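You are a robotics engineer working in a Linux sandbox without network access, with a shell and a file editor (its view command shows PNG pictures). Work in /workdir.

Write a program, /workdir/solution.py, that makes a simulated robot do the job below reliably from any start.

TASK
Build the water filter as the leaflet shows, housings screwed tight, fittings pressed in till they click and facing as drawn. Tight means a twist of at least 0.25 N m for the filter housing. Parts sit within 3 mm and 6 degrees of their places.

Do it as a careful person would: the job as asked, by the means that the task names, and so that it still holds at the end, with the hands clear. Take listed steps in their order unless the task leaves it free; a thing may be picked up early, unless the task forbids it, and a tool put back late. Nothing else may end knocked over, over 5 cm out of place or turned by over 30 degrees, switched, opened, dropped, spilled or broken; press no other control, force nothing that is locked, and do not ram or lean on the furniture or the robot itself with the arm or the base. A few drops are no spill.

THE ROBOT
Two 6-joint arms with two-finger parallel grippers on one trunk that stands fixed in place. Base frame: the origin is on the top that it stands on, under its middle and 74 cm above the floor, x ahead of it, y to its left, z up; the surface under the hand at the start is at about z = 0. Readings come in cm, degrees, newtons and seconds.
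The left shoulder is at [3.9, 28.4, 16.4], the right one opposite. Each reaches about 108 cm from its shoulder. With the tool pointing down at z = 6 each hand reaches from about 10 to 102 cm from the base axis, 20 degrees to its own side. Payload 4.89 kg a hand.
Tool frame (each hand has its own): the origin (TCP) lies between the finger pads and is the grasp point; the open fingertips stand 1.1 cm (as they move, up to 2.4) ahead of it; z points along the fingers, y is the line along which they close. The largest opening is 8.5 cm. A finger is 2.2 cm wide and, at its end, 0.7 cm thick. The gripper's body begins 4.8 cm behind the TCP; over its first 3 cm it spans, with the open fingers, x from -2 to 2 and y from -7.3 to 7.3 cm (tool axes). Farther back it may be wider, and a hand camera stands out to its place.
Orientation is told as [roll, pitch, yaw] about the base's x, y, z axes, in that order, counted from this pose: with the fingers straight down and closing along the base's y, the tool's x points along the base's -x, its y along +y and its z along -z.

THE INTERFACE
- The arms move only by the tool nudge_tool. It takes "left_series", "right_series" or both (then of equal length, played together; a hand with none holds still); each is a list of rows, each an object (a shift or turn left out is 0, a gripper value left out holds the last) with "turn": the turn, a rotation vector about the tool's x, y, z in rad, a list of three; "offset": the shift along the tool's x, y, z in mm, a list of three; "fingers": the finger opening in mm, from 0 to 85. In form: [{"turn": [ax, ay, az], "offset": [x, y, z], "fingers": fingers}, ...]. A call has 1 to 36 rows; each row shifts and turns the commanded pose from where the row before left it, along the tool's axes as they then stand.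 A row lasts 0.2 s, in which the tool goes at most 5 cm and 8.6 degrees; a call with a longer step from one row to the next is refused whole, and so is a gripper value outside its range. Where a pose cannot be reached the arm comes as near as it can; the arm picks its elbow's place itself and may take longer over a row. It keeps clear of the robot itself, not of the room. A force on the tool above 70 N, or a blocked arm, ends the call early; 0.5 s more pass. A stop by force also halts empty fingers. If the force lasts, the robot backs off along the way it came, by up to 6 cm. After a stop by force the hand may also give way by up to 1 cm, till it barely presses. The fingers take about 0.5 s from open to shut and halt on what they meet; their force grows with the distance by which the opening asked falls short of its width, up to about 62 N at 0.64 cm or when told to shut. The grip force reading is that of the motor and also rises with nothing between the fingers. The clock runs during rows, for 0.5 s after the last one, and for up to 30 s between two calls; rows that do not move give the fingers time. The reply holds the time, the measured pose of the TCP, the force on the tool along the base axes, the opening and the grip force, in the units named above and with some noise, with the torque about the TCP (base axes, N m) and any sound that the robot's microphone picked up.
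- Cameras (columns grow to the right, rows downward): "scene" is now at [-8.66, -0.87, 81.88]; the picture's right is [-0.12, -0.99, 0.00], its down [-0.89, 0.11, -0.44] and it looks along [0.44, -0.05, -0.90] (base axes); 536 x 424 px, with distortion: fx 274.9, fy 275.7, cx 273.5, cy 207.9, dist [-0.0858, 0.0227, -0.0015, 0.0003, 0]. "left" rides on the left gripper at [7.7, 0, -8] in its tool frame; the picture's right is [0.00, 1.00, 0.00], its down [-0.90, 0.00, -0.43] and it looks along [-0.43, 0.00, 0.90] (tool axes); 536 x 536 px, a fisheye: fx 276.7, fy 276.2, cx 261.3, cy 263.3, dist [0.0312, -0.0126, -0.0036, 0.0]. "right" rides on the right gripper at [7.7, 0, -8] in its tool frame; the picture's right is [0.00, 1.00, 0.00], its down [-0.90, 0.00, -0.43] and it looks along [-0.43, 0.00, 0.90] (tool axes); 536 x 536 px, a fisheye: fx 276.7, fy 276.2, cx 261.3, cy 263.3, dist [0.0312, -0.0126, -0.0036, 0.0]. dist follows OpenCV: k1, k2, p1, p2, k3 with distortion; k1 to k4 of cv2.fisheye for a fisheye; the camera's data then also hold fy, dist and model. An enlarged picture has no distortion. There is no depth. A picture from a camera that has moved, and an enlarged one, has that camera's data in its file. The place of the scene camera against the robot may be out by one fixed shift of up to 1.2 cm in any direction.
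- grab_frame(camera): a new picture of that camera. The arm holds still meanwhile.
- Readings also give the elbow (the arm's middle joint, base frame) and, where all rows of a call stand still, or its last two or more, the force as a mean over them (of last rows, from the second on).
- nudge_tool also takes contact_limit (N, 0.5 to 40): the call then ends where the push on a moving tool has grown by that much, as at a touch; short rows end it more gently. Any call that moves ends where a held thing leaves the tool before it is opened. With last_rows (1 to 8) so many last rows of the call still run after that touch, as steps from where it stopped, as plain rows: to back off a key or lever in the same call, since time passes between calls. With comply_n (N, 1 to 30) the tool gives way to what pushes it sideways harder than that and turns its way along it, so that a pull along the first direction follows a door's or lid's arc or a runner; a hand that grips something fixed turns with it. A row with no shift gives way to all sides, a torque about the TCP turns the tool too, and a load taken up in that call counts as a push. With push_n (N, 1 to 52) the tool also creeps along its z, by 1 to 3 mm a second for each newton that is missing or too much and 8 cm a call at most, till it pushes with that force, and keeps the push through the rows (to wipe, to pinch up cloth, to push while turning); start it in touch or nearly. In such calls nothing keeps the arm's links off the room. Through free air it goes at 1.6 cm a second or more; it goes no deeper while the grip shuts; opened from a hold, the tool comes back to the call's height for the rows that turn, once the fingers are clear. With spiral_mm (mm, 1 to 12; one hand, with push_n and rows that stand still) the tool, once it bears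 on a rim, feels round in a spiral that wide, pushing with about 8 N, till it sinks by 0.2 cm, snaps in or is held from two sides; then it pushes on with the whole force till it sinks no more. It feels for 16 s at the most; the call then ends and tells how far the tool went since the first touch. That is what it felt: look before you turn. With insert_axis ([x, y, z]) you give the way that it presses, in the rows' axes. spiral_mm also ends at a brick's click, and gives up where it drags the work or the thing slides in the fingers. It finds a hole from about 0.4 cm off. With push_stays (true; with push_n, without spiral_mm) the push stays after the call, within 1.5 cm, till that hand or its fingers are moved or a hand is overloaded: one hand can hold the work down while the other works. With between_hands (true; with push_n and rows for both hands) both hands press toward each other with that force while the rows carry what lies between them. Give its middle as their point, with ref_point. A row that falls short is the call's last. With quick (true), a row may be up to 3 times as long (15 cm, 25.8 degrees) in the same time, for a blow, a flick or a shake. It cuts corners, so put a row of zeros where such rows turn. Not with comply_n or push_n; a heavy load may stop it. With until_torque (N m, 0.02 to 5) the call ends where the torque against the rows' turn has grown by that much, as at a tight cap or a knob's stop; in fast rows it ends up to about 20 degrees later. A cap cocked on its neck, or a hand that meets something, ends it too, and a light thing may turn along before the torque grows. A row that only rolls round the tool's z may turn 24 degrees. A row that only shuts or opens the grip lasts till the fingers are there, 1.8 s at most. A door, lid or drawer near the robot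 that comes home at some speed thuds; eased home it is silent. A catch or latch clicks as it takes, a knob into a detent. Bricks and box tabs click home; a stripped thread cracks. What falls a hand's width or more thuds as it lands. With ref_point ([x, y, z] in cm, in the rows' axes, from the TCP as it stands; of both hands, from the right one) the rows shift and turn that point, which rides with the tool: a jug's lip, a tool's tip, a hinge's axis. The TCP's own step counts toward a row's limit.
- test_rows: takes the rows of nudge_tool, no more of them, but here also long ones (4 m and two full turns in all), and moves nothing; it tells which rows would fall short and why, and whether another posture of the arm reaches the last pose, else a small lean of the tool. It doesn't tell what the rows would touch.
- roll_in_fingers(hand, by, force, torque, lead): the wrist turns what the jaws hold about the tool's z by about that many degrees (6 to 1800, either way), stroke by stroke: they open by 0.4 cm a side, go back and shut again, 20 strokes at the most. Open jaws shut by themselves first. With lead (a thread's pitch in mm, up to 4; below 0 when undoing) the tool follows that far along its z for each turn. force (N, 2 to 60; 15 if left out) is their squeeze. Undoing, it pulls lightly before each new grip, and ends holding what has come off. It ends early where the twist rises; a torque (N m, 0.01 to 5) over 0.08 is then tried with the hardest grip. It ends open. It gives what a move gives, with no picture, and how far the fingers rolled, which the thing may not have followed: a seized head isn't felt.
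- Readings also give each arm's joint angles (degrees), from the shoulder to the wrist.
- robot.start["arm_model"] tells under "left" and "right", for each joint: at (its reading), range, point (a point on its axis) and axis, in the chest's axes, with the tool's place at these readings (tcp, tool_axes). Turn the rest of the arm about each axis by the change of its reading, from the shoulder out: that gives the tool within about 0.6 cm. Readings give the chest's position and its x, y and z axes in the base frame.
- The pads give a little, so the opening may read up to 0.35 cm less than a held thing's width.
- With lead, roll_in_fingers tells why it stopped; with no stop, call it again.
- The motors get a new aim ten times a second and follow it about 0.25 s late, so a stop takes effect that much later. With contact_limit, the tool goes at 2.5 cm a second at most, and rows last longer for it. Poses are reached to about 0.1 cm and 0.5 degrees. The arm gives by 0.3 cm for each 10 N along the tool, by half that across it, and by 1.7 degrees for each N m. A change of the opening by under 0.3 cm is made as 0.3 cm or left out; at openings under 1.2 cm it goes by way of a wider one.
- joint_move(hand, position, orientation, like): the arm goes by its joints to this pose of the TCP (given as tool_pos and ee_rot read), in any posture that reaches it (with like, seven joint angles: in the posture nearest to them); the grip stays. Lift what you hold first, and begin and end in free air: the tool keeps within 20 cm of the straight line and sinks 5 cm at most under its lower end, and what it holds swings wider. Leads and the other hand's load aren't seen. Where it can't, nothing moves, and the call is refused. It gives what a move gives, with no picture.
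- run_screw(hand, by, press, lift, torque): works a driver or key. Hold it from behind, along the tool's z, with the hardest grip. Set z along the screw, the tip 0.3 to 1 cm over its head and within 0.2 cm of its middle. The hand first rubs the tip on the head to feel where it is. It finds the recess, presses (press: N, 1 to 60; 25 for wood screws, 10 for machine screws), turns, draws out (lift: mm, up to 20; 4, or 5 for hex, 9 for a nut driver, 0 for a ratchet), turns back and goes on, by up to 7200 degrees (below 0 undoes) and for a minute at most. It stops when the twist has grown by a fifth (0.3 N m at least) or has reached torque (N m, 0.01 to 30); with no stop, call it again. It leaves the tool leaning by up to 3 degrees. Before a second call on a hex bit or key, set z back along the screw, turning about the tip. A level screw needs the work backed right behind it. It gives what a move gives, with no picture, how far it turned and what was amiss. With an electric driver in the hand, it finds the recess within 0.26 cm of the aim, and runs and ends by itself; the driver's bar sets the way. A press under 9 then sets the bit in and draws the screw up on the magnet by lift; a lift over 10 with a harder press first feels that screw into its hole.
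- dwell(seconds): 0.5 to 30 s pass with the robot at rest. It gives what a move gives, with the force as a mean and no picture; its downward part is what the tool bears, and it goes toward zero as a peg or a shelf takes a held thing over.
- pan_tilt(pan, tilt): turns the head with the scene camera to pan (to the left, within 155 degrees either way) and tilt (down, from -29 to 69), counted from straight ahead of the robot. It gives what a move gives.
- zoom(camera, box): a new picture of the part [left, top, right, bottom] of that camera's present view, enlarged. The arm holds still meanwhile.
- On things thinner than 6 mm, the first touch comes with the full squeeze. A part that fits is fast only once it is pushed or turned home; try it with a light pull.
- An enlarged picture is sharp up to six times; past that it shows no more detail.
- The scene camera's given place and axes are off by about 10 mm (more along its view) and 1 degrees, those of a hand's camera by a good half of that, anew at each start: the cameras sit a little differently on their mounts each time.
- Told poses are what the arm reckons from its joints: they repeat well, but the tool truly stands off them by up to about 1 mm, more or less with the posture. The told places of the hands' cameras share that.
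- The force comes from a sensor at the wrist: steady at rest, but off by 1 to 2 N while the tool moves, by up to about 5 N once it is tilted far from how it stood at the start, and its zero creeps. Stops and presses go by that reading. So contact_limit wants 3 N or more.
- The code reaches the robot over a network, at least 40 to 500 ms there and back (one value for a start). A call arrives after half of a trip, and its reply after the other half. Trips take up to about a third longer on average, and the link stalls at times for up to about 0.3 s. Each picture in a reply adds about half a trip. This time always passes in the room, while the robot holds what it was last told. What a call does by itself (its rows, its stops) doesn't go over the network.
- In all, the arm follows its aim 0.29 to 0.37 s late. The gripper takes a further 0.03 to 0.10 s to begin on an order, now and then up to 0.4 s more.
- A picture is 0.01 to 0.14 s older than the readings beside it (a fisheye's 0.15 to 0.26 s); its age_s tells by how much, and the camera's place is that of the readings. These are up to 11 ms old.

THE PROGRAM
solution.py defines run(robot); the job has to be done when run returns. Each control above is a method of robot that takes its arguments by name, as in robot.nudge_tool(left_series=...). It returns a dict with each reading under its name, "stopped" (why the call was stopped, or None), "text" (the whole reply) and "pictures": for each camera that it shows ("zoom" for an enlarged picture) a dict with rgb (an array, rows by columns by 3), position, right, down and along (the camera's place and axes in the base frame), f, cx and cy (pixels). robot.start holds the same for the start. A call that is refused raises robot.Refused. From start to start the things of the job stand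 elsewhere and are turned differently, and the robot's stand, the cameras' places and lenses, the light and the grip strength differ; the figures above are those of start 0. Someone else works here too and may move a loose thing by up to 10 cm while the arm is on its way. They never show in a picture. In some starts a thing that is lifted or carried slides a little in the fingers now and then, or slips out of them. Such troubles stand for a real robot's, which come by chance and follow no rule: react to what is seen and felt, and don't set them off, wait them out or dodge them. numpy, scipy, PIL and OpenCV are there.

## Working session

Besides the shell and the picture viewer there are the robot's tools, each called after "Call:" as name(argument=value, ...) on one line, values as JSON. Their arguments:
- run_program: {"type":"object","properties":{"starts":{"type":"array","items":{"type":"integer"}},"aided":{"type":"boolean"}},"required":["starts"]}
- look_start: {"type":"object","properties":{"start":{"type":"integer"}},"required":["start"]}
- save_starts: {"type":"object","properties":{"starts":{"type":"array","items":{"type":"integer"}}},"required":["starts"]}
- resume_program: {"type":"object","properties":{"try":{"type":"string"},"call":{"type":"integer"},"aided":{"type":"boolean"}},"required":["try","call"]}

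Start 0 reads:
time_s: 0.0
left_tool_pos: [51.85, 21.42, 28.75]
left_ee_rot: [0.0, 0.0, 0.0]
left_force: [-0.1, 0.0, 0.0]
left_wrist_torque: [0.0, -0.02, -0.01]
left_grip_width: 8.51
left_grip_force: 0.0
left_joint angles: [8.7, -0.4, 0.0, 99.2, 98.8, 90.0, 8.7]
left_elbow: [5.58, 41.39, 58.91]
right_tool_pos: [52.65, -19.34, 27.83]
right_ee_rot: [0.1, 0.1, 0.0]
right_force: [0.0, -0.2, -0.1]
right_wrist_torque: [0.03, 0.0, 0.0]
right_grip_width: 8.51
right_grip_force: 0.0
right_joint angles: [10.9, 2.0, 0.0, 98.0, 100.0, 89.9, 10.9]
right_elbow: [7.3, -41.0, 58.9]
chest position: [-0.02, 0.01, 16.4]
chest axes: [[1.0, 0.0, 0.0], [0.0, 1.0, 0.0], [0.0, 0.0, 1.0]]
head pan, tilt: [-6.8, 63.9]
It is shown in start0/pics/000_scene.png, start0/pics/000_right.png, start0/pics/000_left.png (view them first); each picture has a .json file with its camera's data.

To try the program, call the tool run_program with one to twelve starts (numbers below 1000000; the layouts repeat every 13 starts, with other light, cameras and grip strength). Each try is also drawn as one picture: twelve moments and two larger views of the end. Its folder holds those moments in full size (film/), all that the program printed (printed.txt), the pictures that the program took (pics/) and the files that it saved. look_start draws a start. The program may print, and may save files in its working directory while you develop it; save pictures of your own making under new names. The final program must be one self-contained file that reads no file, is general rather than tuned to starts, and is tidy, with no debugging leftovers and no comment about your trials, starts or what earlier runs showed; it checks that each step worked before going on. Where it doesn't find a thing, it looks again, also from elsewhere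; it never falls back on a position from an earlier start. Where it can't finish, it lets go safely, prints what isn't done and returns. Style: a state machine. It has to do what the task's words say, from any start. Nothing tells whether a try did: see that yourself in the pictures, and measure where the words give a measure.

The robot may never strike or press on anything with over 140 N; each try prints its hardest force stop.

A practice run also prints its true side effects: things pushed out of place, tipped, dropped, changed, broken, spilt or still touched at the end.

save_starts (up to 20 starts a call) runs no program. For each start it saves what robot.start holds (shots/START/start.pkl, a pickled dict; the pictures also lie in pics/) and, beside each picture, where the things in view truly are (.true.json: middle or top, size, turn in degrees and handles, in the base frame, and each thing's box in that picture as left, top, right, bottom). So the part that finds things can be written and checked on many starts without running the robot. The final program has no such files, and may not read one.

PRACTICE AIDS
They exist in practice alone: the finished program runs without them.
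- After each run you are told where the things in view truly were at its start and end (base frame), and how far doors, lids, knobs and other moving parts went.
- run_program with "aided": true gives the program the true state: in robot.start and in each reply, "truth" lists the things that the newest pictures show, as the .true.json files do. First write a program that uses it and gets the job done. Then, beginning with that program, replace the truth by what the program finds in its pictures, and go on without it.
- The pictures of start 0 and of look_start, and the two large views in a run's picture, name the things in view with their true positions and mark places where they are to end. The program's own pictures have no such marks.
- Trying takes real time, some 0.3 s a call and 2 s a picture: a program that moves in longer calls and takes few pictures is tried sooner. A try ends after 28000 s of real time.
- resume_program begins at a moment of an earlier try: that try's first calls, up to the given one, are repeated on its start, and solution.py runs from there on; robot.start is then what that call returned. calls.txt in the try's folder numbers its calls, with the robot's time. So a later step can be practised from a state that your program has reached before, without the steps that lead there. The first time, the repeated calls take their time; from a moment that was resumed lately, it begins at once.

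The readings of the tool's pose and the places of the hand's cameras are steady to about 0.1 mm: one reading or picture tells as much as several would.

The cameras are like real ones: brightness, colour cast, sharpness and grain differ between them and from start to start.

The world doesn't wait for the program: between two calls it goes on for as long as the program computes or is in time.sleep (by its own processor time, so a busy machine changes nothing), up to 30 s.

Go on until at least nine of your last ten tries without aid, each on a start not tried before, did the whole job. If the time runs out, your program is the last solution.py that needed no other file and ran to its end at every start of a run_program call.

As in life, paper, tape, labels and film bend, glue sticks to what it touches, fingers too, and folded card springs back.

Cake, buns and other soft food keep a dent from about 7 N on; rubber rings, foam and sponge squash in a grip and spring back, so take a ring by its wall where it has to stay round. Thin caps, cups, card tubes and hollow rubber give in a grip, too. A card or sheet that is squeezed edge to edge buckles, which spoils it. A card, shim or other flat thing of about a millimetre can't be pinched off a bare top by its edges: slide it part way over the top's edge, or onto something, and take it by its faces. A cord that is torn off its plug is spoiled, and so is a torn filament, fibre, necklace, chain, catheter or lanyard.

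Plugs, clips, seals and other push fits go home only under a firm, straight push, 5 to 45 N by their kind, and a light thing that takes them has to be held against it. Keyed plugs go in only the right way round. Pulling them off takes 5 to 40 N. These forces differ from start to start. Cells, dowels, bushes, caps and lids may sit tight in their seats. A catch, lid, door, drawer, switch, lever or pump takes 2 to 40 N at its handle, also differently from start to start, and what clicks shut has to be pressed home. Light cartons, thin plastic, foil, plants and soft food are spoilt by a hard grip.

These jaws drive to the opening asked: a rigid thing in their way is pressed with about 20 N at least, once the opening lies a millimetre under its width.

```bash
cd /workdir; ls -laR . | head -50; cat start0/pics/*.json; nproc; free -g; python3 -c "import cv2, scipy, numpy; print(cv2.__version__, scipy.__version__, numpy.__version__)"; pip list 2>/dev/null
```

```text
.:
total 16
drwxr-xr-x  4 agent agent 4096 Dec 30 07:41 .
drwxr-xr-x 22 root  root  4096 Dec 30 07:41 ..
drwxr-xr-x  2 agent agent 4096 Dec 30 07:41 pics
drwxr-xr-x  3 agent agent 4096 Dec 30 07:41 start0

./pics:
total 8
drwxr-xr-x 2 agent agent 4096 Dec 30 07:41 .
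drwxr-xr-x 4 agent agent 4096 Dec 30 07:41 ..

./start0:
total 12
drwxr-xr-x 3 agent agent 4096 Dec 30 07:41 .
drwxr-xr-x 4 agent agent 4096 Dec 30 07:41 ..
drwxr-xr-x 2 agent agent 4096 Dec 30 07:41 pics

./start0/pics:
total 1060
drwxr-xr-x 2 agent agent   4096 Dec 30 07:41 .
drwxr-xr-x 3 agent agent   4096 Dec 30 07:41 ..
-rw-r--r-- 1 agent agent    262 Jan  1  1970 000_left.json
-rw-r--r-- 1 agent agent 371832 Jan  1  1970 000_left.png
-rw-r--r-- 1 agent agent    266 Jan  1  1970 000_right.json
-rw-r--r-- 1 agent agent 366399 Jan  1  1970 000_right.png
-rw-r--r-- 1 agent agent    275 Jan  1  1970 000_scene.json
-rw-r--r-- 1 agent agent 320887 Jan  1  1970 000_scene.png
{"position": [44.19, 21.49, 36.77], "right": [0.0001, 1.0, -0.0], "down": [0.9015, -0.0001, 0.4329], "along": [0.4329, -0.0, -0.9015], "f": 276.7, "cx": 261.3, "cy": 263.3, "fy": 276.2, "dist": [0.0312, -0.0126, -0.0036, 0.0], "model": "fisheye", "age_s": 0.224}{"position": [44.91, -19.43, 35.82], "right": [-0.0003, 1.0, 0.0007], "down": [0.902, -0.0001, 0.4319], "along": [0.4319, 0.0008, -0.902], "f": 276.7, "cx": 261.3, "cy": 263.3, "fy": 276.2, "dist": [0.0312, -0.0126, -0.0036, 0.0], "model": "fisheye", "age_s": 0.238}{"position": [-8.66, -0.87, 81.88], "right": [-0.1187, -0.9929, 0.0], "down": [-0.8918, 0.1066, -0.4396], "along": [0.4365, -0.0522, -0.8982], "f": 274.9, "cx": 273.5, "cy": 207.9, "fy": 275.7, "dist": [-0.0858, 0.0227, -0.0015, 0.0003, 0], "model": "radial", "age_s": 0.094}2
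               total        used        free      shared  buff/cache   available
Mem:               3           0           3           0           0           3
Swap:              0           0           0
4.12.0 1.16.1 2.3.5
```

View /workdir/start0/pics/000_scene.png

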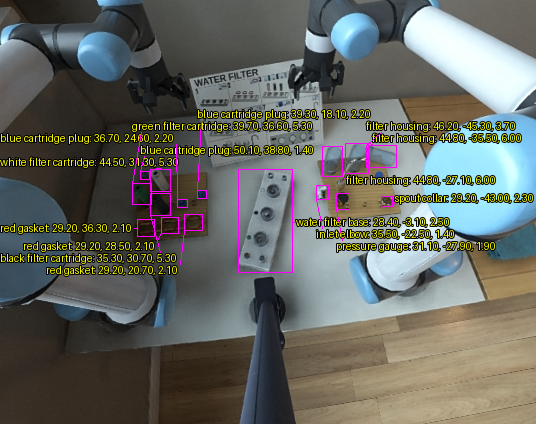

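View /workdir/start0/pics/000_right.png

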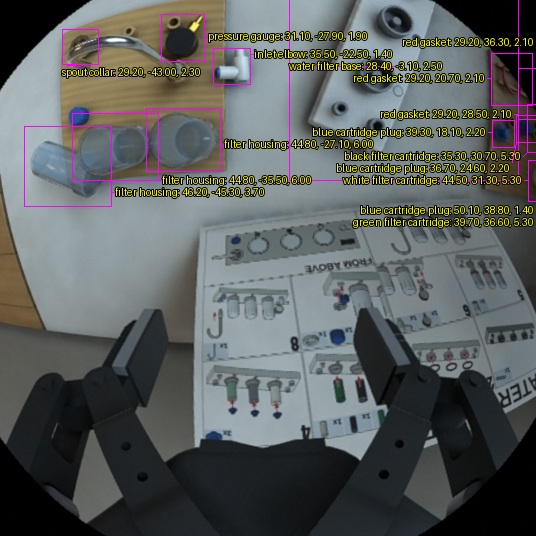

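View /workdir/start0/pics/000_left.png

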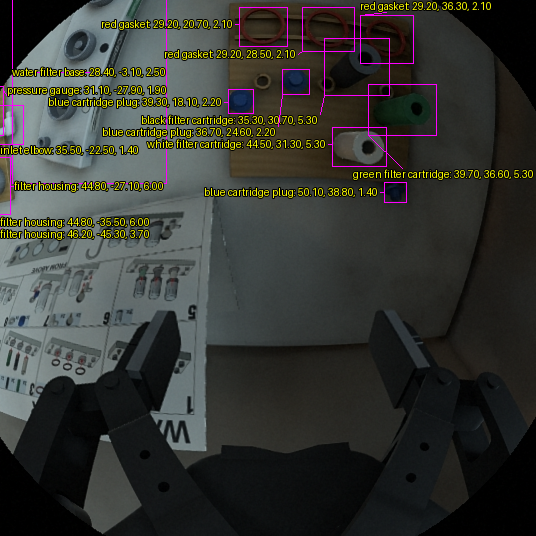

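Call:
save_starts(starts=[0,1,2,3,4,5,6,7,8,9,10,11,12])

```text
shots/0: start.pkl, pics/000_scene.true.json, pics/000_right.true.json, pics/000_left.true.json
shots/1: start.pkl, pics/000_scene.true.json, pics/000_right.true.json, pics/000_left.true.json
shots/2: start.pkl, pics/000_scene.true.json, pics/000_right.true.json, pics/000_left.true.json
shots/3: start.pkl, pics/000_scene.true.json, pics/000_right.true.json, pics/000_left.true.json
shots/4: start.pkl, pics/000_scene.true.json, pics/000_right.true.json, pics/000_left.true.json
shots/5: start.pkl, pics/000_scene.true.json, pics/000_right.true.json, pics/000_left.true.json
shots/6: start.pkl, pics/000_scene.true.json, pics/000_right.true.json, pics/000_left.true.json
shots/7: start.pkl, pics/000_scene.true.json, pics/000_right.true.json, pics/000_left.true.json
shots/8: start.pkl, pics/000_scene.true.json, pics/000_right.true.json, pics/000_left.true.json
shots/9: start.pkl, pics/000_scene.true.json, pics/000_right.true.json, pics/000_left.true.json
shots/10: start.pkl, pics/000_scene.true.json, pics/000_right.true.json, pics/000_left.true.json
shots/11: start.pkl, pics/000_scene.true.json, pics/000_right.true.json, pics/000_left.true.json
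shots/12: start.pkl, pics/000_scene.true.json, pics/000_right.true.json, pics/000_left.true.json
```

Call:
look_start(start=0)

```text
time_s: 0.0
left_tool_pos: [51.85, 21.42, 28.75]
left_ee_rot: [0.0, 0.0, 0.0]
left_force: [-0.1, 0.0, 0.0]
left_wrist_torque: [0.0, -0.02, -0.01]
left_grip_width: 8.51
left_grip_force: 0.0
left_joint angles: [8.7, -0.4, 0.0, 99.2, 98.8, 90.0, 8.7]
left_elbow: [5.58, 41.39, 58.91]
right_tool_pos: [52.65, -19.34, 27.83]
right_ee_rot: [0.1, 0.1, 0.0]
right_force: [0.0, -0.2, -0.1]
right_wrist_torque: [0.03, 0.0, 0.0]
right_grip_width: 8.51
right_grip_force: 0.0
right_joint angles: [10.9, 2.0, 0.0, 98.0, 100.0, 89.9, 10.9]
right_elbow: [7.3, -41.0, 58.9]
chest position: [-0.02, 0.01, 16.4]
chest axes: [[1.0, 0.0, 0.0], [0.0, 1.0, 0.0], [0.0, 0.0, 1.0]]
head pan, tilt: [-6.8, 63.9]
pictures: runs/002_start0/pics/000_scene.png, runs/002_start0/pics/000_right.png, runs/002_start0/pics/000_left.png
```

```bash
cd /workdir; ls -R shots/0 runs; cat shots/0/pics/000_scene.true.json | python3 -m json.tool | head -300 | tr -d '\n ' ; echo; python3 -c "
import pickle
d=pickle.load(open('shots/0/start.pkl','rb'))
for k,v in d.items():
    if k=='pictures':
        for c,p in v.items(): print(c,{a:(b if a!='rgb' else b.shape) for a,b in p.items()})
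    else: print(k,repr(v))
"
```

```text
runs:
002_start0

runs/002_start0:
pics

runs/002_start0/pics:
000_left.json
000_left.png
000_right.json
000_right.png
000_scene.json
000_scene.png

shots/0:
pics
start.pkl

shots/0/pics:
000_left.json
000_left.png
000_left.true.json
000_right.json
000_right.png
000_right.true.json
000_scene.json
000_scene.png
000_scene.true.json
{"time_s":0.0,"things":[{"name":"waterfilterbase","centre":[28.4,-3.1,2.5],"size":[34.0,9.6,5.0],"yaw":160.0,"tilt":0,"foot_top_z":[0.0,5.0],"box":[238,169,292,272]},{"name":"redgasket","centre":[29.2,36.3,2.1],"size":[5.3,5.3,0.5],"yaw":-90.0,"tilt":0,"foot_top_z":[1.8,2.3],"box":[137,219,154,236]},{"name":"whitefiltercartridge","centre":[44.5,31.3,5.3],"size":[3.3,3.3,8.5],"yaw":170.0,"tilt":0,"foot_top_z":[1.0,9.5],"box":[150,169,170,191]},{"name":"bluecartridgeplug","centre":[50.1,38.8,1.4],"size":[3.0,2.9,2.3],"yaw":22.0,"tilt":56,"foot_top_z":[-0.7,3.5],"box":[140,171,149,179]},{"name":"redgasket","centre":[29.2,28.5,2.1],"size":[5.3,5.3,0.5],"yaw":-90.0,"tilt":0,"foot_top_z":[1.8,2.3],"box":[161,217,178,233]},{"name":"blackfiltercartridge","centre":[35.3,30.7,5.3],"size":[3.3,3.3,8.5],"yaw":-177.0,"tilt":0,"foot_top_z":[1.0,9.5],"box":[150,193,170,215]},{"name":"bluecartridgeplug","centre":[36.7,24.6,2.2],"size":[3.0,2.9,2.3],"yaw":-139.0,"tilt":0,"foot_top_z":[1.0,3.3],"box":[177,199,187,207]},{"name":"redgasket","centre":[29.2,20.7,2.1],"size":[5.3,5.3,0.5],"yaw":-90.0,"tilt":0,"foot_top_z":[1.8,2.3],"box":[184,214,202,230]},{"name":"greenfiltercartridge","centre":[39.7,36.6,5.3],"size":[3.3,3.3,8.5],"yaw":101.0,"tilt":0,"foot_top_z":[1.0,9.5],"box":[132,183,151,204]},{"name":"bluecartridgeplug","centre":[39.3,18.1,2.2],"size":[3.0,2.9,2.3],"yaw":-30.0,"tilt":0,"foot_top_z":[1.0,3.3],"box":[197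,190,206,198]},{"name":"spoutcollar","centre":[29.2,-43.0,2.3],"size":[3.3,3.3,0.9],"yaw":-90.0,"tilt":0,"foot_top_z":[1.8,2.7],"box":[381,196,392,206]},{"name":"filterhousing","centre":[44.8,-27.1,6.0],"size":[5.3,5.3,10.0],"yaw":-90.0,"tilt":0,"foot_top_z":[1.0,11.0],"box":[322,146,342,
stopped None
text 'time_s: 0.0\nleft_tool_pos: [51.85, 21.42, 28.75]\nleft_ee_rot: [0.0, 0.0, 0.0]\nleft_force: [-0.1, 0.0, 0.0]\nleft_wrist_torque: [0.0, -0.02, -0.01]\nleft_grip_width: 8.51\nleft_grip_force: 0.0\nleft_joint angles: [8.7, -0.4, 0.0, 99.2, 98.8, 90.0, 8.7]\nleft_elbow: [5.58, 41.39, 58.91]\nright_tool_pos: [52.65, -19.34, 27.83]\nright_ee_rot: [0.1, 0.1, 0.0]\nright_force: [0.0, -0.2, -0.1]\nright_wrist_torque: [0.03, 0.0, 0.0]\nright_grip_width: 8.51\nright_grip_force: 0.0\nright_joint angles: [10.9, 2.0, 0.0, 98.0, 100.0, 89.9, 10.9]\nright_elbow: [7.3, -41.0, 58.9]\nchest position: [-0.02, 0.01, 16.4]\nchest axes: [[1.0, 0.0, 0.0], [0.0, 1.0, 0.0], [0.0, 0.0, 1.0]]\nhead pan, tilt: [-6.8, 63.9]'
time_s 0.0
left_tool_pos [51.85, 21.42, 28.75]
left_ee_rot [0.0, 0.0, 0.0]
left_force [-0.1, 0.0, 0.0]
left_wrist_torque [0.0, -0.02, -0.01]
left_grip_width 8.51
left_grip_force 0.0
left_joint angles [8.7, -0.4, 0.0, 99.2, 98.8, 90.0, 8.7]
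left_elbow [5.58, 41.39, 58.91]
right_tool_pos [52.65, -19.34, 27.83]
right_ee_rot [0.1, 0.1, 0.0]
right_force [0.0, -0.2, -0.1]
right_wrist_torque [0.03, 0.0, 0.0]
right_grip_width 8.51
right_grip_force 0.0
right_joint angles [10.9, 2.0, 0.0, 98.0, 100.0, 89.9, 10.9]
right_elbow [7.3, -41.0, 58.9]
chest position [-0.02, 0.01, 16.4]
chest axes [[1.0, 0.0, 0.0], [0.0, 1.0, 0.0], [0.0, 0.0, 1.0]]
head pan, tilt [-6.8, 63.9]
scene {'position': array([-8.66, -0.87, 81.88]), 'right': array([-0.1187, -0.9929,  0.    ]), 'down': array([-0.8918,  0.1066, -0.4396]), 'along': array([ 0.4365, -0.0522, -0.8982]), 'f': 274.9, 'cx': 273.5, 'cy': 207.9, 'fy': 275.7, 'dist': array([-0.0858,  0.0227, -0.0015,  0.0003,  0.    ]), 'model': 'radial', 'age_s': 0.094, 'rgb': (424, 536, 3)}
right {'position': array([ 44.91, -19.43,  35.82]), 'right': array([-3.e-04,  1.e+00,  7.e-04]), 'down': array([ 9.020e-01, -1.000e-04,  4.319e-01]), 'along': array([ 4.319e-01,  8.000e-04, -9.020e-01]), 'f': 276.7, 'cx': 261.3, 'cy': 263.3, 'fy': 276.2, 'dist': array([ 0.0312, -0.0126, -0.0036,  0.    ]), 'model': 'fisheye', 'age_s': 0.238, 'rgb': (536, 536, 3)}
left {'position': array([44.19, 21.49, 36.77]), 'right': array([ 1.e-04,  1.e+00, -0.e+00]), 'down': array([ 9.015e-01, -1.000e-04,  4.329e-01]), 'along': array([ 0.4329, -0.    , -0.9015]), 'f': 276.7, 'cx': 261.3, 'cy': 263.3, 'fy': 276.2, 'dist': array([ 0.0312, -0.0126, -0.0036,  0.    ]), 'model': 'fisheye', 'age_s': 0.224, 'rgb': (536, 536, 3)}
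arm_model {'left': {'at': [8.71, -0.42, 0.01, 99.18, 98.78, 90.02, 8.69], 'range': [[-170.0, 170.0], [-95.0, 112.0], [0.0, 0.0], [2.0, 164.0], [-66.0, 273.0], [-170.0, 170.0], [-175.0, 175.0]], 'point': [[6.0, 42.0, 0.0], [3.91, 28.36, 0.0], [3.91, 28.36, 0.0], [5.58, 41.36, 42.5], [43.88, 35.49, 36.54], [41.96, 22.94, 36.54], [51.85, 21.43, 26.54]], 'axis': [[0.0, 0.0, -1.0], [0.1514, 0.9885, 0.0], [0.0, 0.0, 0.0], [0.1514, 0.9885, 0.0], [-0.1514, -0.9885, 0.0], [0.9885, -0.1514, 0.0004], [-0.0005, -0.0003, 1.0]], 'slides': [False, False, False, False, False, False, False], 'tcp': [51.86, 21.43, 12.34], 'tool_axes': [[-1.0, 0.0003, -0.0005], [0.0003, 1.0, 0.0003], [0.0005, 0.0003, -1.0]]}, 'right': {'at': [10.9, 2.03, 0.0, 98.01, 100.0, 89.94, 10.91], 'range': [[-170.0, 170.0], [-95.0, 112.0], [0.0, 0.0], [2.0, 164.0], [-66.0, 273.0], [-170.0, 170.0], [-175.0, 175.0]], 'point': [[6.0, -42.0, 0.0], [3.39, -28.45, 0.0], [3.39, -28.45, 0.0], [7.35, -41.03, 42.48], [45.25, -33.73, 35.64], [42.85, -21.26, 35.64], [52.66, -19.36, 25.63]], 'axis': [[0.0, 0.0, 1.0], [-0.1891, 0.982, 0.0], [0.0, 0.0, 0.0], [-0.1891, 0.982, 0.0], [0.1891, -0.982, 0.0], [-0.982, -0.1891, 0.0007], [-0.0009, 0.0009, -1.0]], 'slides': [False, False, False, False, False, False, False], 'tcp': [52.65, -19.35, 11.43], 'tool_axes': [[-1.0, 0.0001, 0.0009], [0.0001, 1.0, 0.0009], [-0.0009, 0.0009, -1.0]]}}
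```

```bash
cd /workdir; python3 -c "
import json
for s in range(13):
    print('START',s)
    for t in json.load(open(f'shots/{s}/pics/000_scene.true.json')):
        print('  ',t)
" | head -60
```

```text
START 0
   time_s
   things
START 1
   time_s
   things
START 2
   time_s
   things
START 3
   time_s
   things
START 4
   time_s
   things
START 5
   time_s
   things
START 6
   time_s
   things
START 7
   time_s
   things
START 8
   time_s
   things
START 9
   time_s
   things
START 10
   time_s
   things
START 11
   time_s
   things
START 12
   time_s
   things
```

```bash
cd /workdir; python3 -c "
import json
for s in range(13):
    print('START',s)
    for t in json.load(open(f'shots/{s}/pics/000_scene.true.json'))['things']:
        if s==0: print(t)
        else: print('  ',t['name'][:14],t['centre'],t['yaw'],t['tilt'], {k:v for k,v in t.items() if k not in ('name','centre','yaw','tilt','size','box','foot_top_z')} or '')
"
```

```text
START 0
{'name': 'water filter base', 'centre': [28.4, -3.1, 2.5], 'size': [34.0, 9.6, 5.0], 'yaw': 160.0, 'tilt': 0, 'foot_top_z': [0.0, 5.0], 'box': [238, 169, 292, 272]}
{'name': 'red gasket', 'centre': [29.2, 36.3, 2.1], 'size': [5.3, 5.3, 0.5], 'yaw': -90.0, 'tilt': 0, 'foot_top_z': [1.8, 2.3], 'box': [137, 219, 154, 236]}
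{'name': 'white filter cartridge', 'centre': [44.5, 31.3, 5.3], 'size': [3.3, 3.3, 8.5], 'yaw': 170.0, 'tilt': 0, 'foot_top_z': [1.0, 9.5], 'box': [150, 169, 170, 191]}
{'name': 'blue cartridge plug', 'centre': [50.1, 38.8, 1.4], 'size': [3.0, 2.9, 2.3], 'yaw': 22.0, 'tilt': 56, 'foot_top_z': [-0.7, 3.5], 'box': [140, 171, 149, 179]}
{'name': 'red gasket', 'centre': [29.2, 28.5, 2.1], 'size': [5.3, 5.3, 0.5], 'yaw': -90.0, 'tilt': 0, 'foot_top_z': [1.8, 2.3], 'box': [161, 217, 178, 233]}
{'name': 'black filter cartridge', 'centre': [35.3, 30.7, 5.3], 'size': [3.3, 3.3, 8.5], 'yaw': -177.0, 'tilt': 0, 'foot_top_z': [1.0, 9.5], 'box': [150, 193, 170, 215]}
{'name': 'blue cartridge plug', 'centre': [36.7, 24.6, 2.2], 'size': [3.0, 2.9, 2.3], 'yaw': -139.0, 'tilt': 0, 'foot_top_z': [1.0, 3.3], 'box': [177, 199, 187, 207]}
{'name': 'red gasket', 'centre': [29.2, 20.7, 2.1], 'size': [5.3, 5.3, 0.5], 'yaw': -90.0, 'tilt': 0, 'foot_top_z': [1.8, 2.3], 'box': [184, 214, 202, 230]}
{'name': 'green filter cartridge', 'centre': [39.7, 36.6, 5.3], 'size': [3.3, 3.3, 8.5], 'yaw': 101.0, 'tilt': 0, 'foot_top_z': [1.0, 9.5], 'box': [132, 183, 151, 204]}
{'name': 'blue cartridge plug', 'centre': [39.3, 18.1, 2.2], 'size': [3.0, 2.9, 2.3], 'yaw': -30.0, 'tilt': 0, 'foot_top_z': [1.0, 3.3], 'box': [197, 190, 206, 198]}
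{'name': 'spout collar', 'centre': [29.2, -43.0, 2.3], 'size': [3.3, 3.3, 0.9], 'yaw': -90.0, 'tilt': 0, 'foot_top_z': [1.8, 2.7], 'box': [381, 196, 392, 206]}
{'name': 'filter housing', 'centre': [44.8, -27.1, 6.0], 'size': [5.3, 5.3, 10.0], 'yaw': -90.0, 'tilt': 0, 'foot_top_z': [1.0, 11.0], 'box': [322, 146, 342, 176]}
{'name': 'filter housing', 'centre': [44.8, -35.5, 6.0], 'size': [5.3, 5.3, 10.0], 'yaw': -90.0, 'tilt': 0, 'foot_top_z': [1.0, 11.0], 'box': [345, 143, 368, 173]}
{'name': 'filter housing', 'centre': [46.2, -45.3, 3.7], 'size': [5.3, 5.3, 10.0], 'yaw': 91.0, 'tilt': 90, 'foot_top_z': [1.0, 6.3], 'box': [366, 145, 396, 167]}
{'name': 'inlet elbow', 'centre': [35.5, -22.5, 1.4], 'size': [4.1, 2.0, 4.2], 'yaw': 94.0, 'tilt': 90, 'foot_top_z': [-0.3, 3.1], 'box': [316, 185, 328, 199]}
{'name': 'pressure gauge', 'centre': [31.1, -27.9, 1.9], 'size': [3.8, 1.8, 6.1], 'yaw': 57.0, 'tilt': 90, 'foot_top_z': [1.0, 2.8], 'box': [336, 193, 349, 209]}
START 1
   water filter b [31.8, -1.1, 2.5] -142.0 0 
   red gasket [29.2, 36.3, 2.1] -90.0 0 
   white filter c [44.5, 28.5, 5.3] -90.0 0 
   blue cartridge [36.8, 36.3, 2.4] -90.0 0 
   red gasket [29.2, 28.5, 2.1] -90.0 0 
   black filter c [44.8, 23.1, 5.3] -48.0 0 
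   blue cartridge [50.9, 32.5, 1.2] -146.0 41 
   red gasket [29.2, 20.7, 2.1] -90.0 0 
   green filter c [42.3, 37.7, 5.3] 35.0 0 
   blue cartridge [36.8, 20.7, 2.4] -90.0 0 
   spout collar [29.0, -42.6, 2.3] -83.0 0 
   filter housing [43.5, -27.3, 3.7] -108.0 90 
   filter housing [41.4, -35.7, 3.7] -172.0 90 
   filter housing [48.6, -45.2, 3.6] -83.0 104 
   inlet elbow [48.2, -33.9, 1.9] 75.0 123 
   pressure gauge [31.1, -37.6, 1.9] -127.0 90 
START 2
   water filter b [28.1, -1.3, 2.5] -36.0 0 
   red gasket [30.5, 35.8, 2.1] -91.0 0 
   white filter c [49.0, 25.1, 5.3] -40.0 0 
   blue cartridge [43.2, 36.5, 2.2] -176.0 0 
   red gasket [30.4, 28.0, 2.1] -91.0 0 
   black filter c [41.7, 17.8, 5.3] -171.0 0 
   blue cartridge [42.7, 25.2, 2.2] 14.0 0 
   red gasket [30.3, 20.2, 2.1] -91.0 0 
   green filter c [36.7, 45.3, 1.6] -3.0 90 
   blue cartridge [48.5, 36.3, 2.2] -61.0 0 
   spout collar [29.2, -43.0, 2.3] -90.0 0 
   filter housing [47.1, -24.6, 3.7] -111.0 90 
   filter housing [46.7, -36.3, 3.7] 126.0 90 
   filter housing [49.2, -44.7, 3.7] 6.0 90 
   inlet elbow [29.2, -28.4, 3.5] -90.0 0 
   pressure gauge [30.3, -37.1, 1.9] 82.0 90 
START 3
   water filter b [25.4, -2.2, 2.5] -146.0 0 
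   red gasket [29.1, 34.5, 2.1] -88.0 0 
   white filter c [47.2, 27.9, 5.3] 47.0 0 
   blue cartridge [40.4, 32.8, 2.2] 16.0 0 
   red gasket [29.4, 26.7, 2.1] -88.0 0 
   black filter c [43.9, 21.2, 5.3] 6.0 0 
   blue cartridge [37.0, 27.0, 2.4] -88.0 0 
   red gasket [29.8, 18.9, 2.1] -88.0 0 
   green filter c [46.2, 44.9, 1.7] 0.0 90 
   blue cartridge [37.3, 20.9, 2.2] 179.0 10 
   spout collar [29.5, -40.9, 2.3] -93.0 0 
   filter housing [45.5, -24.2, 3.7] 169.0 90 
   filter housing [45.5, -34.4, 6.0] -93.0 0 
   filter housing [46.6, -46.1, 3.7] -71.0 90 
   inlet elbow [32.1, -26.6, 1.9] 89.0 90 
   pressure gauge [29.9, -33.4, 4.4] -93.0 0 
START 4
   water filter b [25.6, -7.5, 2.5] -11.0 0 
   red gasket [29.2, 36.3, 2.1] -90.0 0 
   white filter c [47.2, 26.3, 5.3] 104.0 0 
   blue cartridge [36.5, 26.6, 2.2] -73.0 9 
   red gasket [29.2, 28.5, 2.1] -90.0 0 
   black filter c [41.7, 46.7, 1.6] -90.0 90 
   blue cartridge [45.1, 20.7, 2.2] -7.0 0 
   red gasket [29.2, 20.7, 2.1] -90.0 0 
   green filter c [40.7, 34.0, 5.3] -43.0 0 
   blue cartridge [41.5, 28.2, 2.2] 1.0 0 
   spout collar [29.2, -43.0, 2.3] -90.0 0 
   filter housing [43.4, -18.9, 2.7] 124.0 90 
   filter housing [50.1, -35.0, 3.5] 0.0 80 
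   filter housing [48.0, -42.9, 3.7] 53.0 90 
   inlet elbow [31.1, -26.5, 1.9] -143.0 90 
   pressure gauge [35.8, -46.7, 1.9] -47.0 90 
START 5
   water filter b [32.2, -5.8, 2.5] -160.0 0 
   red gasket [29.1, 34.5, 2.1] -85.0 0 
   white filter c [45.9, 24.8, 5.3] -49.0 0 
   blue cartridge [36.7, 35.1, 2.4] -85.0 0 
   red gasket [29.7, 26.7, 2.1] -85.0 0 
   black filter c [45.5, 16.5, 5.3] -109.0 0 
   blue cartridge [43.5, 36.9, 2.2] -84.0 0 
   red gasket [30.4, 18.9, 2.1] -85.0 0 
   green filter c [48.6, 36.6, 5.3] 84.0 0 
   blue cartridge [37.9, 19.5, 2.4] -85.0 0 
   spout collar [29.8, -42.5, 2.3] -93.0 0 
   filter housing [46.1, -27.3, 6.0] -93.0 0 
   filter housing [48.4, -35.3, 3.7] 42.0 90 
   filter housing [44.2, -45.9, 3.7] 92.0 90 
   inlet elbow [32.2, -27.7, 1.9] 96.0 90 
   pressure gauge [32.7, -35.4, 1.9] -8.0 90 
START 6
   water filter b [25.2, -6.2, 2.5] 161.0 0 
   red gasket [25.2, 36.7, 2.1] -89.0 0 
   white filter c [39.3, 28.0, 5.3] 20.0 0 
   blue cartridge [34.4, 40.5, 2.2] 94.0 0 
   red gasket [25.4, 28.9, 2.1] -89.0 0 
   black filter c [38.3, 21.4, 5.3] -119.0 0 
   blue cartridge [33.0, 29.1, 2.4] -89.0 0 
   red gasket [25.5, 21.1, 2.1] -89.0 0 
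   green filter c [33.7, 34.3, 5.3] 78.0 0 
   blue cartridge [32.1, 24.2, 2.2] -77.0 0 
   spout collar [24.2, -43.0, 2.3] -90.0 0 
   filter housing [32.7, -45.4, 3.7] -32.0 90 
   filter housing [38.0, -26.9, 3.7] 129.0 90 
   filter housing [43.2, -43.3, 3.7] 173.0 90 
   inlet elbow [39.5, -34.3, 1.9] -47.0 90 
   pressure gauge [27.0, -26.9, 1.9] 174.0 90 
START 7
   water filter b [25.7, -0.1, 2.5] -179.0 0 
   red gasket [29.2, 36.3, 2.1] -90.0 0 
   white filter c [43.9, 16.6, 5.3] -32.0 0 
   blue cartridge [38.7, 30.3, 2.2] -80.0 0 
   red gasket [29.2, 28.5, 2.1] -90.0 0 
   black filter c [45.5, 23.0, 5.3] 46.0 0 
   blue cartridge [50.2, 39.9, 1.2] -160.0 7 
   red gasket [29.2, 20.7, 2.1] -90.0 0 
   green filter c [46.9, 29.5, 5.3] -104.0 0 
   blue cartridge [35.6, 14.1, 1.2] 159.0 122 
   filter housing [46.4, -25.8, 3.7] -82.0 90 
   filter housing [45.0, -35.5, 6.0] -89.0 0 
   filter housing [48.4, -43.6, 3.7] 59.0 90 
   inlet elbow [29.4, -27.5, 1.9] 110.0 90 
   pressure gauge [40.0, -37.9, 1.9] -88.0 90 
   filter spout [36.6, -31.6, 9.6] -89.0 1 
START 8
   water filter b [31.3, 5.3, 2.5] 19.0 0 
   red gasket [29.9, 45.6, 2.1] -88.0 0 
   white filter c [49.2, 48.5, 5.3] 2.0 0 
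   blue cartridge [37.2, 47.7, 2.2] -133.0 10 
   red gasket [30.2, 37.9, 2.1] -88.0 0 
   black filter c [47.4, 20.8, 1.7] 3.0 90 
   blue cartridge [36.9, 36.6, 2.2] -34.0 10 
   red gasket [30.6, 30.1, 2.1] -88.0 0 
   green filter c [42.7, 43.2, 5.3] -169.0 0 
   blue cartridge [42.6, 35.2, 2.2] -84.0 0 
   spout collar [29.1, -33.0, 2.3] -87.0 0 
   filter housing [47.7, -2.7, 2.7] -132.0 90 
   filter housing [44.3, -24.6, 6.0] -87.0 0 
   filter housing [46.7, -36.2, 3.7] -96.0 90 
   inlet elbow [31.0, -17.3, 1.9] -64.0 90 
   pressure gauge [29.0, -22.8, 1.9] 68.0 90 
START 9
   water filter b [26.2, -2.7, 2.5] -39.0 0 
   red gasket [29.2, 36.3, 2.1] -90.0 0 
   white filter c [47.8, 27.6, 5.3] -91.0 0 
   blue cartridge [39.3, 30.7, 2.2] 174.0 0 
   red gasket [29.2, 28.5, 2.1] -90.0 0 
   black filter c [43.1, 19.5, 5.3] -101.0 0 
   blue cartridge [36.8, 25.7, 2.2] -21.0 0 
   red gasket [29.2, 20.7, 2.1] -90.0 0 
   green filter c [44.0, 40.2, 5.3] -168.0 0 
   blue cartridge [50.2, 34.5, 1.2] -28.0 7 
   spout collar [29.2, -43.0, 2.3] -90.0 0 
   filter housing [43.7, -25.1, 3.7] -14.0 90 
   filter housing [47.8, -33.4, 3.7] -173.0 90 
   filter housing [47.5, -44.2, 3.7] 29.0 90 
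   inlet elbow [33.8, -23.0, 1.4] 111.0 90 
   pressure gauge [40.9, -44.5, 1.9] 8.0 90 
START 10
   water filter b [32.0, -1.6, 2.5] -20.0 0 
   red gasket [29.4, 33.2, 2.1] -90.0 0 
   white filter c [44.7, 25.3, 5.3] -90.0 0 
   blue cartridge [39.7, 37.1, 2.2] -42.0 0 
   red gasket [29.4, 25.4, 2.1] -90.0 0 
   black filter c [41.7, 7.0, 1.7] -177.0 90 
   blue cartridge [50.3, 28.2, 1.2] 92.0 8 
   red gasket [29.3, 17.6, 2.1] -90.0 0 
   green filter c [38.4, 19.8, 5.3] -102.0 0 
   blue cartridge [50.4, 36.4, 1.2] -168.0 7 
   spout collar [32.4, -46.7, 2.3] -89.0 0 
   filter housing [44.3, -29.4, 3.7] -88.0 90 
   filter housing [47.8, -38.9, 6.0] -89.0 0 
   filter housing [53.9, -49.4, 3.4] 1.0 100 
   inlet elbow [35.4, -32.9, 1.9] -159.0 90 
   pressure gauge [33.0, -27.9, 1.9] 90.0 90 
START 11
   water filter b [23.9, -3.1, 2.5] 22.0 0 
   red gasket [24.2, 41.3, 2.1] -90.0 0 
   white filter c [41.0, 35.8, 5.3] -121.0 0 
   blue cartridge [35.8, 37.2, 2.2] 176.0 0 
   red gasket [24.2, 33.5, 2.1] -90.0 0 
   black filter c [40.8, 26.8, 5.3] 1.0 0 
   blue cartridge [40.3, 19.8, 1.2] 43.0 41 
   red gasket [24.2, 25.7, 2.1] -90.0 0 
   green filter c [34.1, 24.2, 5.3] -97.0 0 
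   blue cartridge [38.3, 46.5, 1.2] -67.0 8 
   spout collar [24.2, -38.0, 2.3] -90.0 0 
   filter housing [39.8, -22.1, 6.0] -90.0 0 
   filter housing [39.8, -30.5, 6.0] -90.0 0 
   filter housing [36.1, -39.8, 3.7] 91.0 90 
   inlet elbow [24.2, -23.4, 3.5] -90.0 0 
   pressure gauge [24.2, -30.5, 4.4] -90.0 0 
START 12
   water filter b [29.3, 5.9, 2.5] -32.0 0 
   red gasket [29.2, 46.3, 2.1] -90.0 0 
   white filter c [47.4, 40.9, 5.3] -21.0 0 
   blue cartridge [35.5, 40.7, 2.2] -157.0 0 
   red gasket [29.2, 38.5, 2.1] -90.0 0 
   black filter c [39.6, 26.9, 5.3] -133.0 0 
   blue cartridge [41.7, 47.7, 2.2] 43.0 0 
   red gasket [29.2, 30.7, 2.1] -90.0 0 
   green filter c [46.6, 27.5, 5.3] 12.0 0 
   blue cartridge [42.3, 41.8, 2.2] -92.0 0 
   spout collar [29.5, -34.7, 2.3] -90.0 0 
   filter housing [45.2, -18.9, 6.0] -90.0 0 
   filter housing [49.3, -28.7, 3.7] 10.0 90 
   filter housing [41.9, -37.1, 3.7] -114.0 90 
   inlet elbow [33.9, -12.4, 0.9] -58.0 90 
   pressure gauge [32.9, -20.0, 1.9] -20.0 90 
```

```bash
cd /workdir; mkdir -p v; python3 -c "
import pickle,numpy as np,cv2
ims=[]
for s in range(12):
    d=pickle.load(open(f'shots/{s}/start.pkl','rb'))
    ims.append(d['pictures']['scene']['rgb'])
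    print(s,d['head pan, tilt'],d['pictures']['scene']['position'],d['left_tool_pos'],d['right_tool_pos'],d['chest position'])
im=np.vstack([np.hstack(ims[i*3:i*3+3]) for i in range(4)])
cv2.imwrite('v/scenes.png',im[...,::-1])
"
```

```text
0 [-6.8, 63.9] [-8.66 -0.87 81.88] [51.85, 21.42, 28.75] [52.65, -19.34, 27.83] [-0.02, 0.01, 16.4]
1 [-4.1, 62.5] [-8.4  -0.54 82.06] [52.24, 20.6, 34.94] [52.66, -19.08, 32.35] [-0.0, -0.01, 16.38]
2 [3.1, 60.7] [-8.09  0.43 82.32] [50.65, 24.07, 32.14] [58.18, -23.18, 30.94] [0.01, 0.01, 16.4]
3 [3.6, 57.4] [-7.6   0.53 82.78] [52.99, 18.42, 36.43] [64.23, -33.98, 29.04] [-0.0, 0.01, 16.4]
4 [1.3, 64.6] [-8.72  0.15 81.8 ] [52.79, 19.01, 34.19] [66.73, -33.98, 27.38] [0.0, -0.01, 16.4]
5 [-5.7, 62.3] [-8.38 -0.76 82.1 ] [64.5, 24.92, 27.03] [61.32, -34.66, 30.24] [-0.01, 0.01, 16.38]
6 [-5.7, 68.8] [-9.46 -0.66 81.29] [53.15, 17.97, 28.46] [56.49, -32.51, 33.85] [0.0, -0.0, 16.4]
7 [-6.3, 63.2] [-8.54 -0.83 81.98] [59.8, 28.32, 34.12] [68.84, -40.23, 27.34] [0.0, -0.0, 16.4]
8 [1.0, 62.4] [-8.37  0.13 82.07] [61.57, 37.17, 28.14] [54.79, -12.1, 33.84] [-0.0, 0.0, 16.39]
9 [-0.1, 64.4] [-8.690e+00 -1.000e-02  8.181e+01] [54.83, 25.58, 32.66] [61.63, -28.19, 33.93] [-0.0, -0.01, 16.39]
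10 [-11.5, 58.2] [-7.87 -1.66 82.67] [52.62, 19.43, 29.42] [56.4, -31.13, 34.0] [-0.01, -0.01, 16.41]
11 [4.2, 60.9] [-8.14  0.58 82.28] [51.58, 22.05, 36.13] [58.81, -24.62, 29.55] [-0.0, -0.02, 16.39]
```

View /workdir/v/scenes.png

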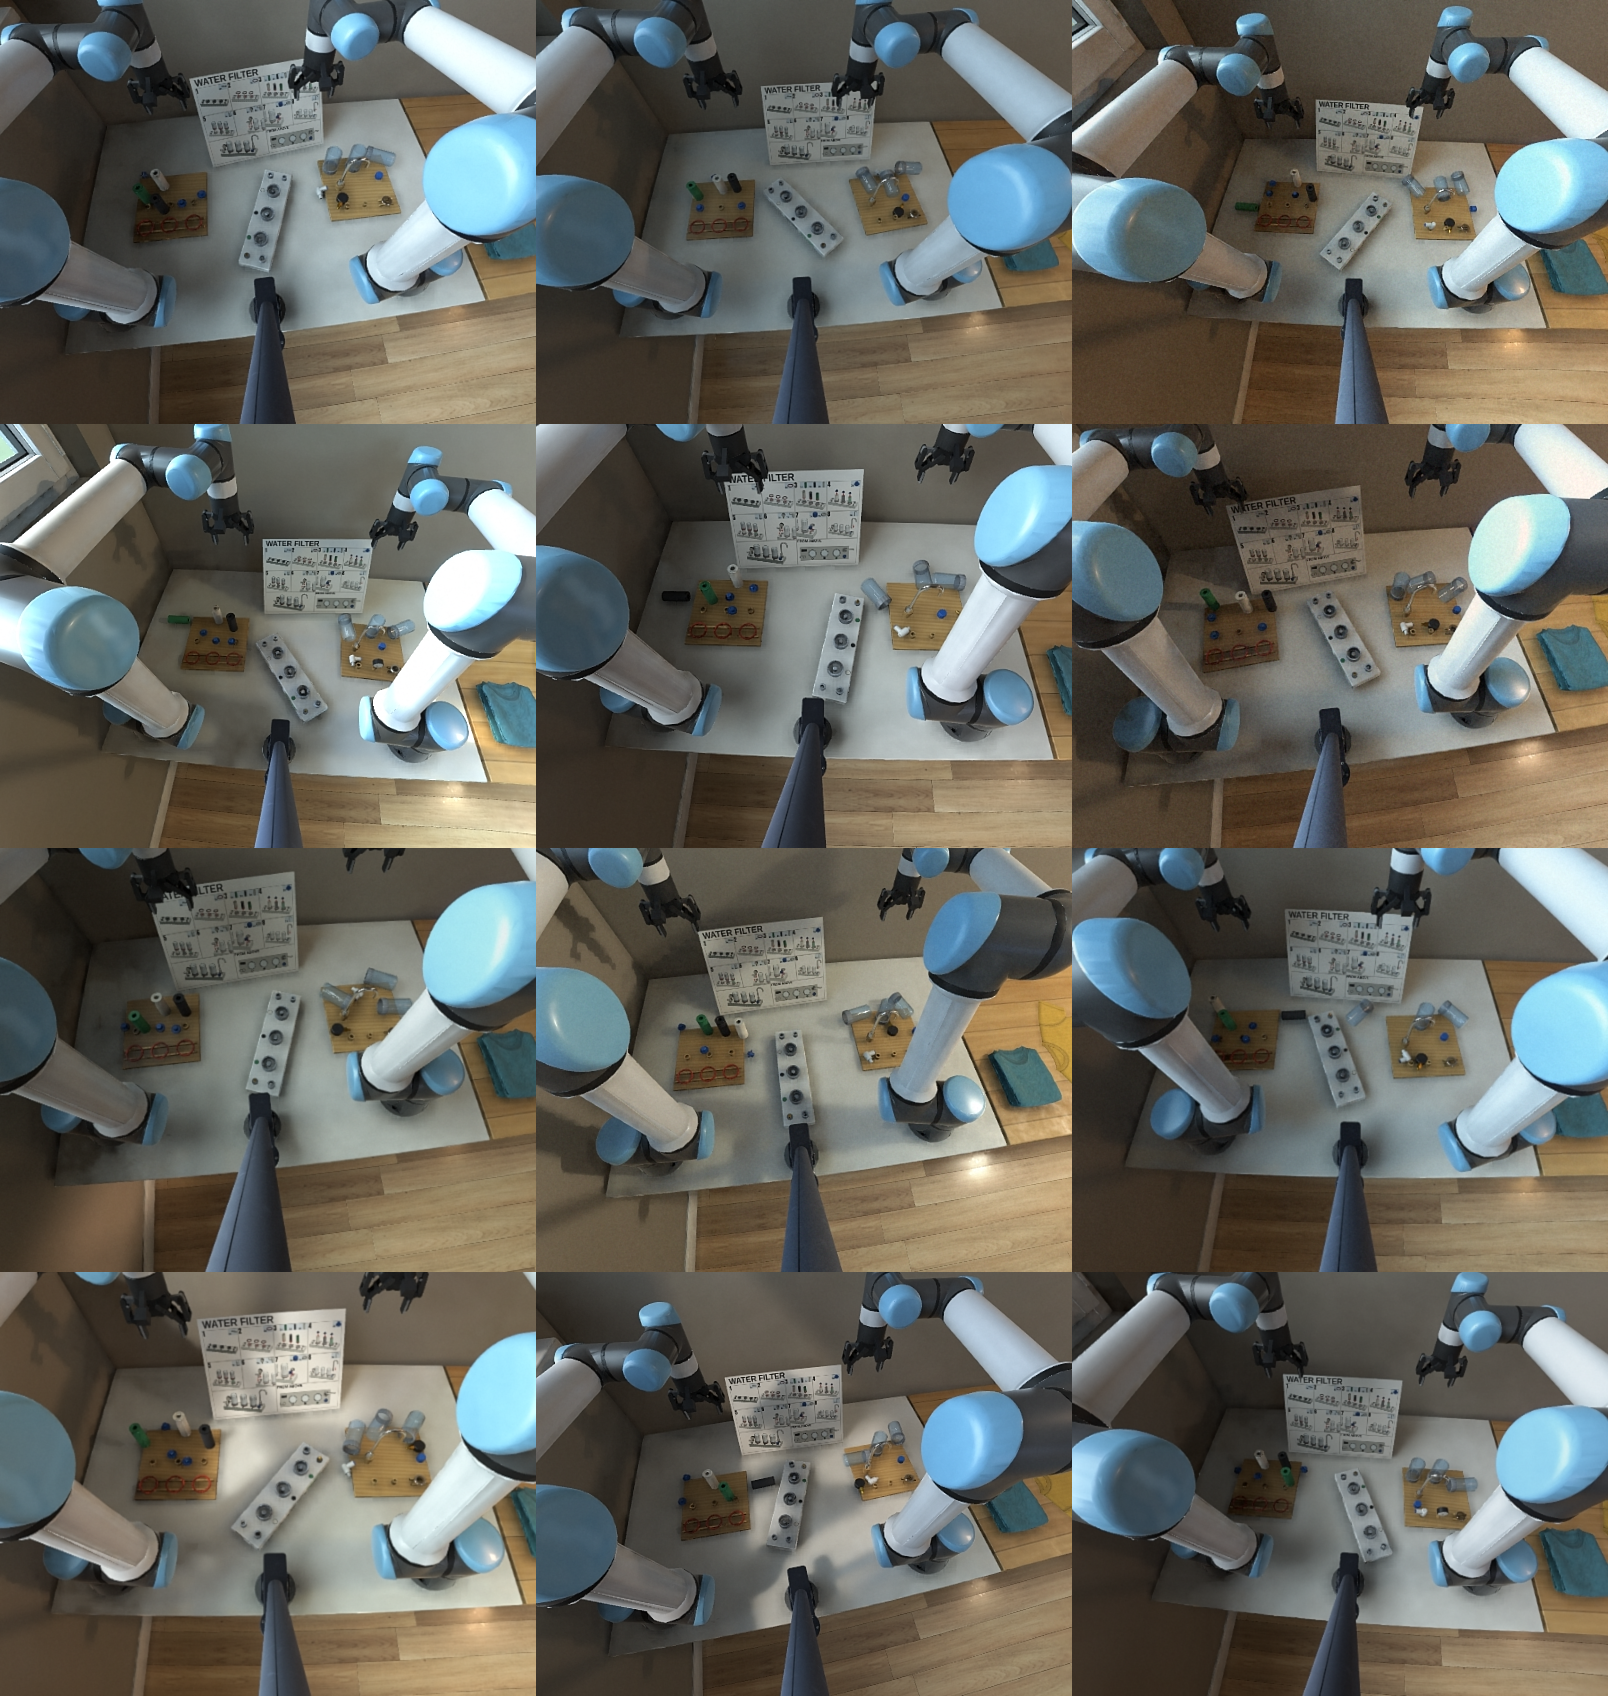

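```bash
cd /workdir; cat > solution.py <<'E'
import numpy as np, cv2, pickle
def run(robot):
    print(robot.start['truth'] if 'truth' in robot.start else None)
    def z(name, box, cam='scene'):
        r = robot.zoom(camera=cam, box=box)
        p = r['pictures']['zoom']
        print(name, r['text'], {k:(v if k!='rgb' else v.shape) for k,v in p.items()})
        cv2.imwrite(name+'.png', p['rgb'][...,::-1])
    z('leaf', [195,40,335,150])
    z('leaf1', [195,40,265,95])
    z('leaf2', [265,40,335,95])
    z('leaf3', [195,90,265,150])
    z('leaf4', [265,90,335,150])
    z('left', [140,140,230,230])
    z('right', [345,140,440,230])
    z('base', [240,160,360,290])
E
```

```text
(no output)
```

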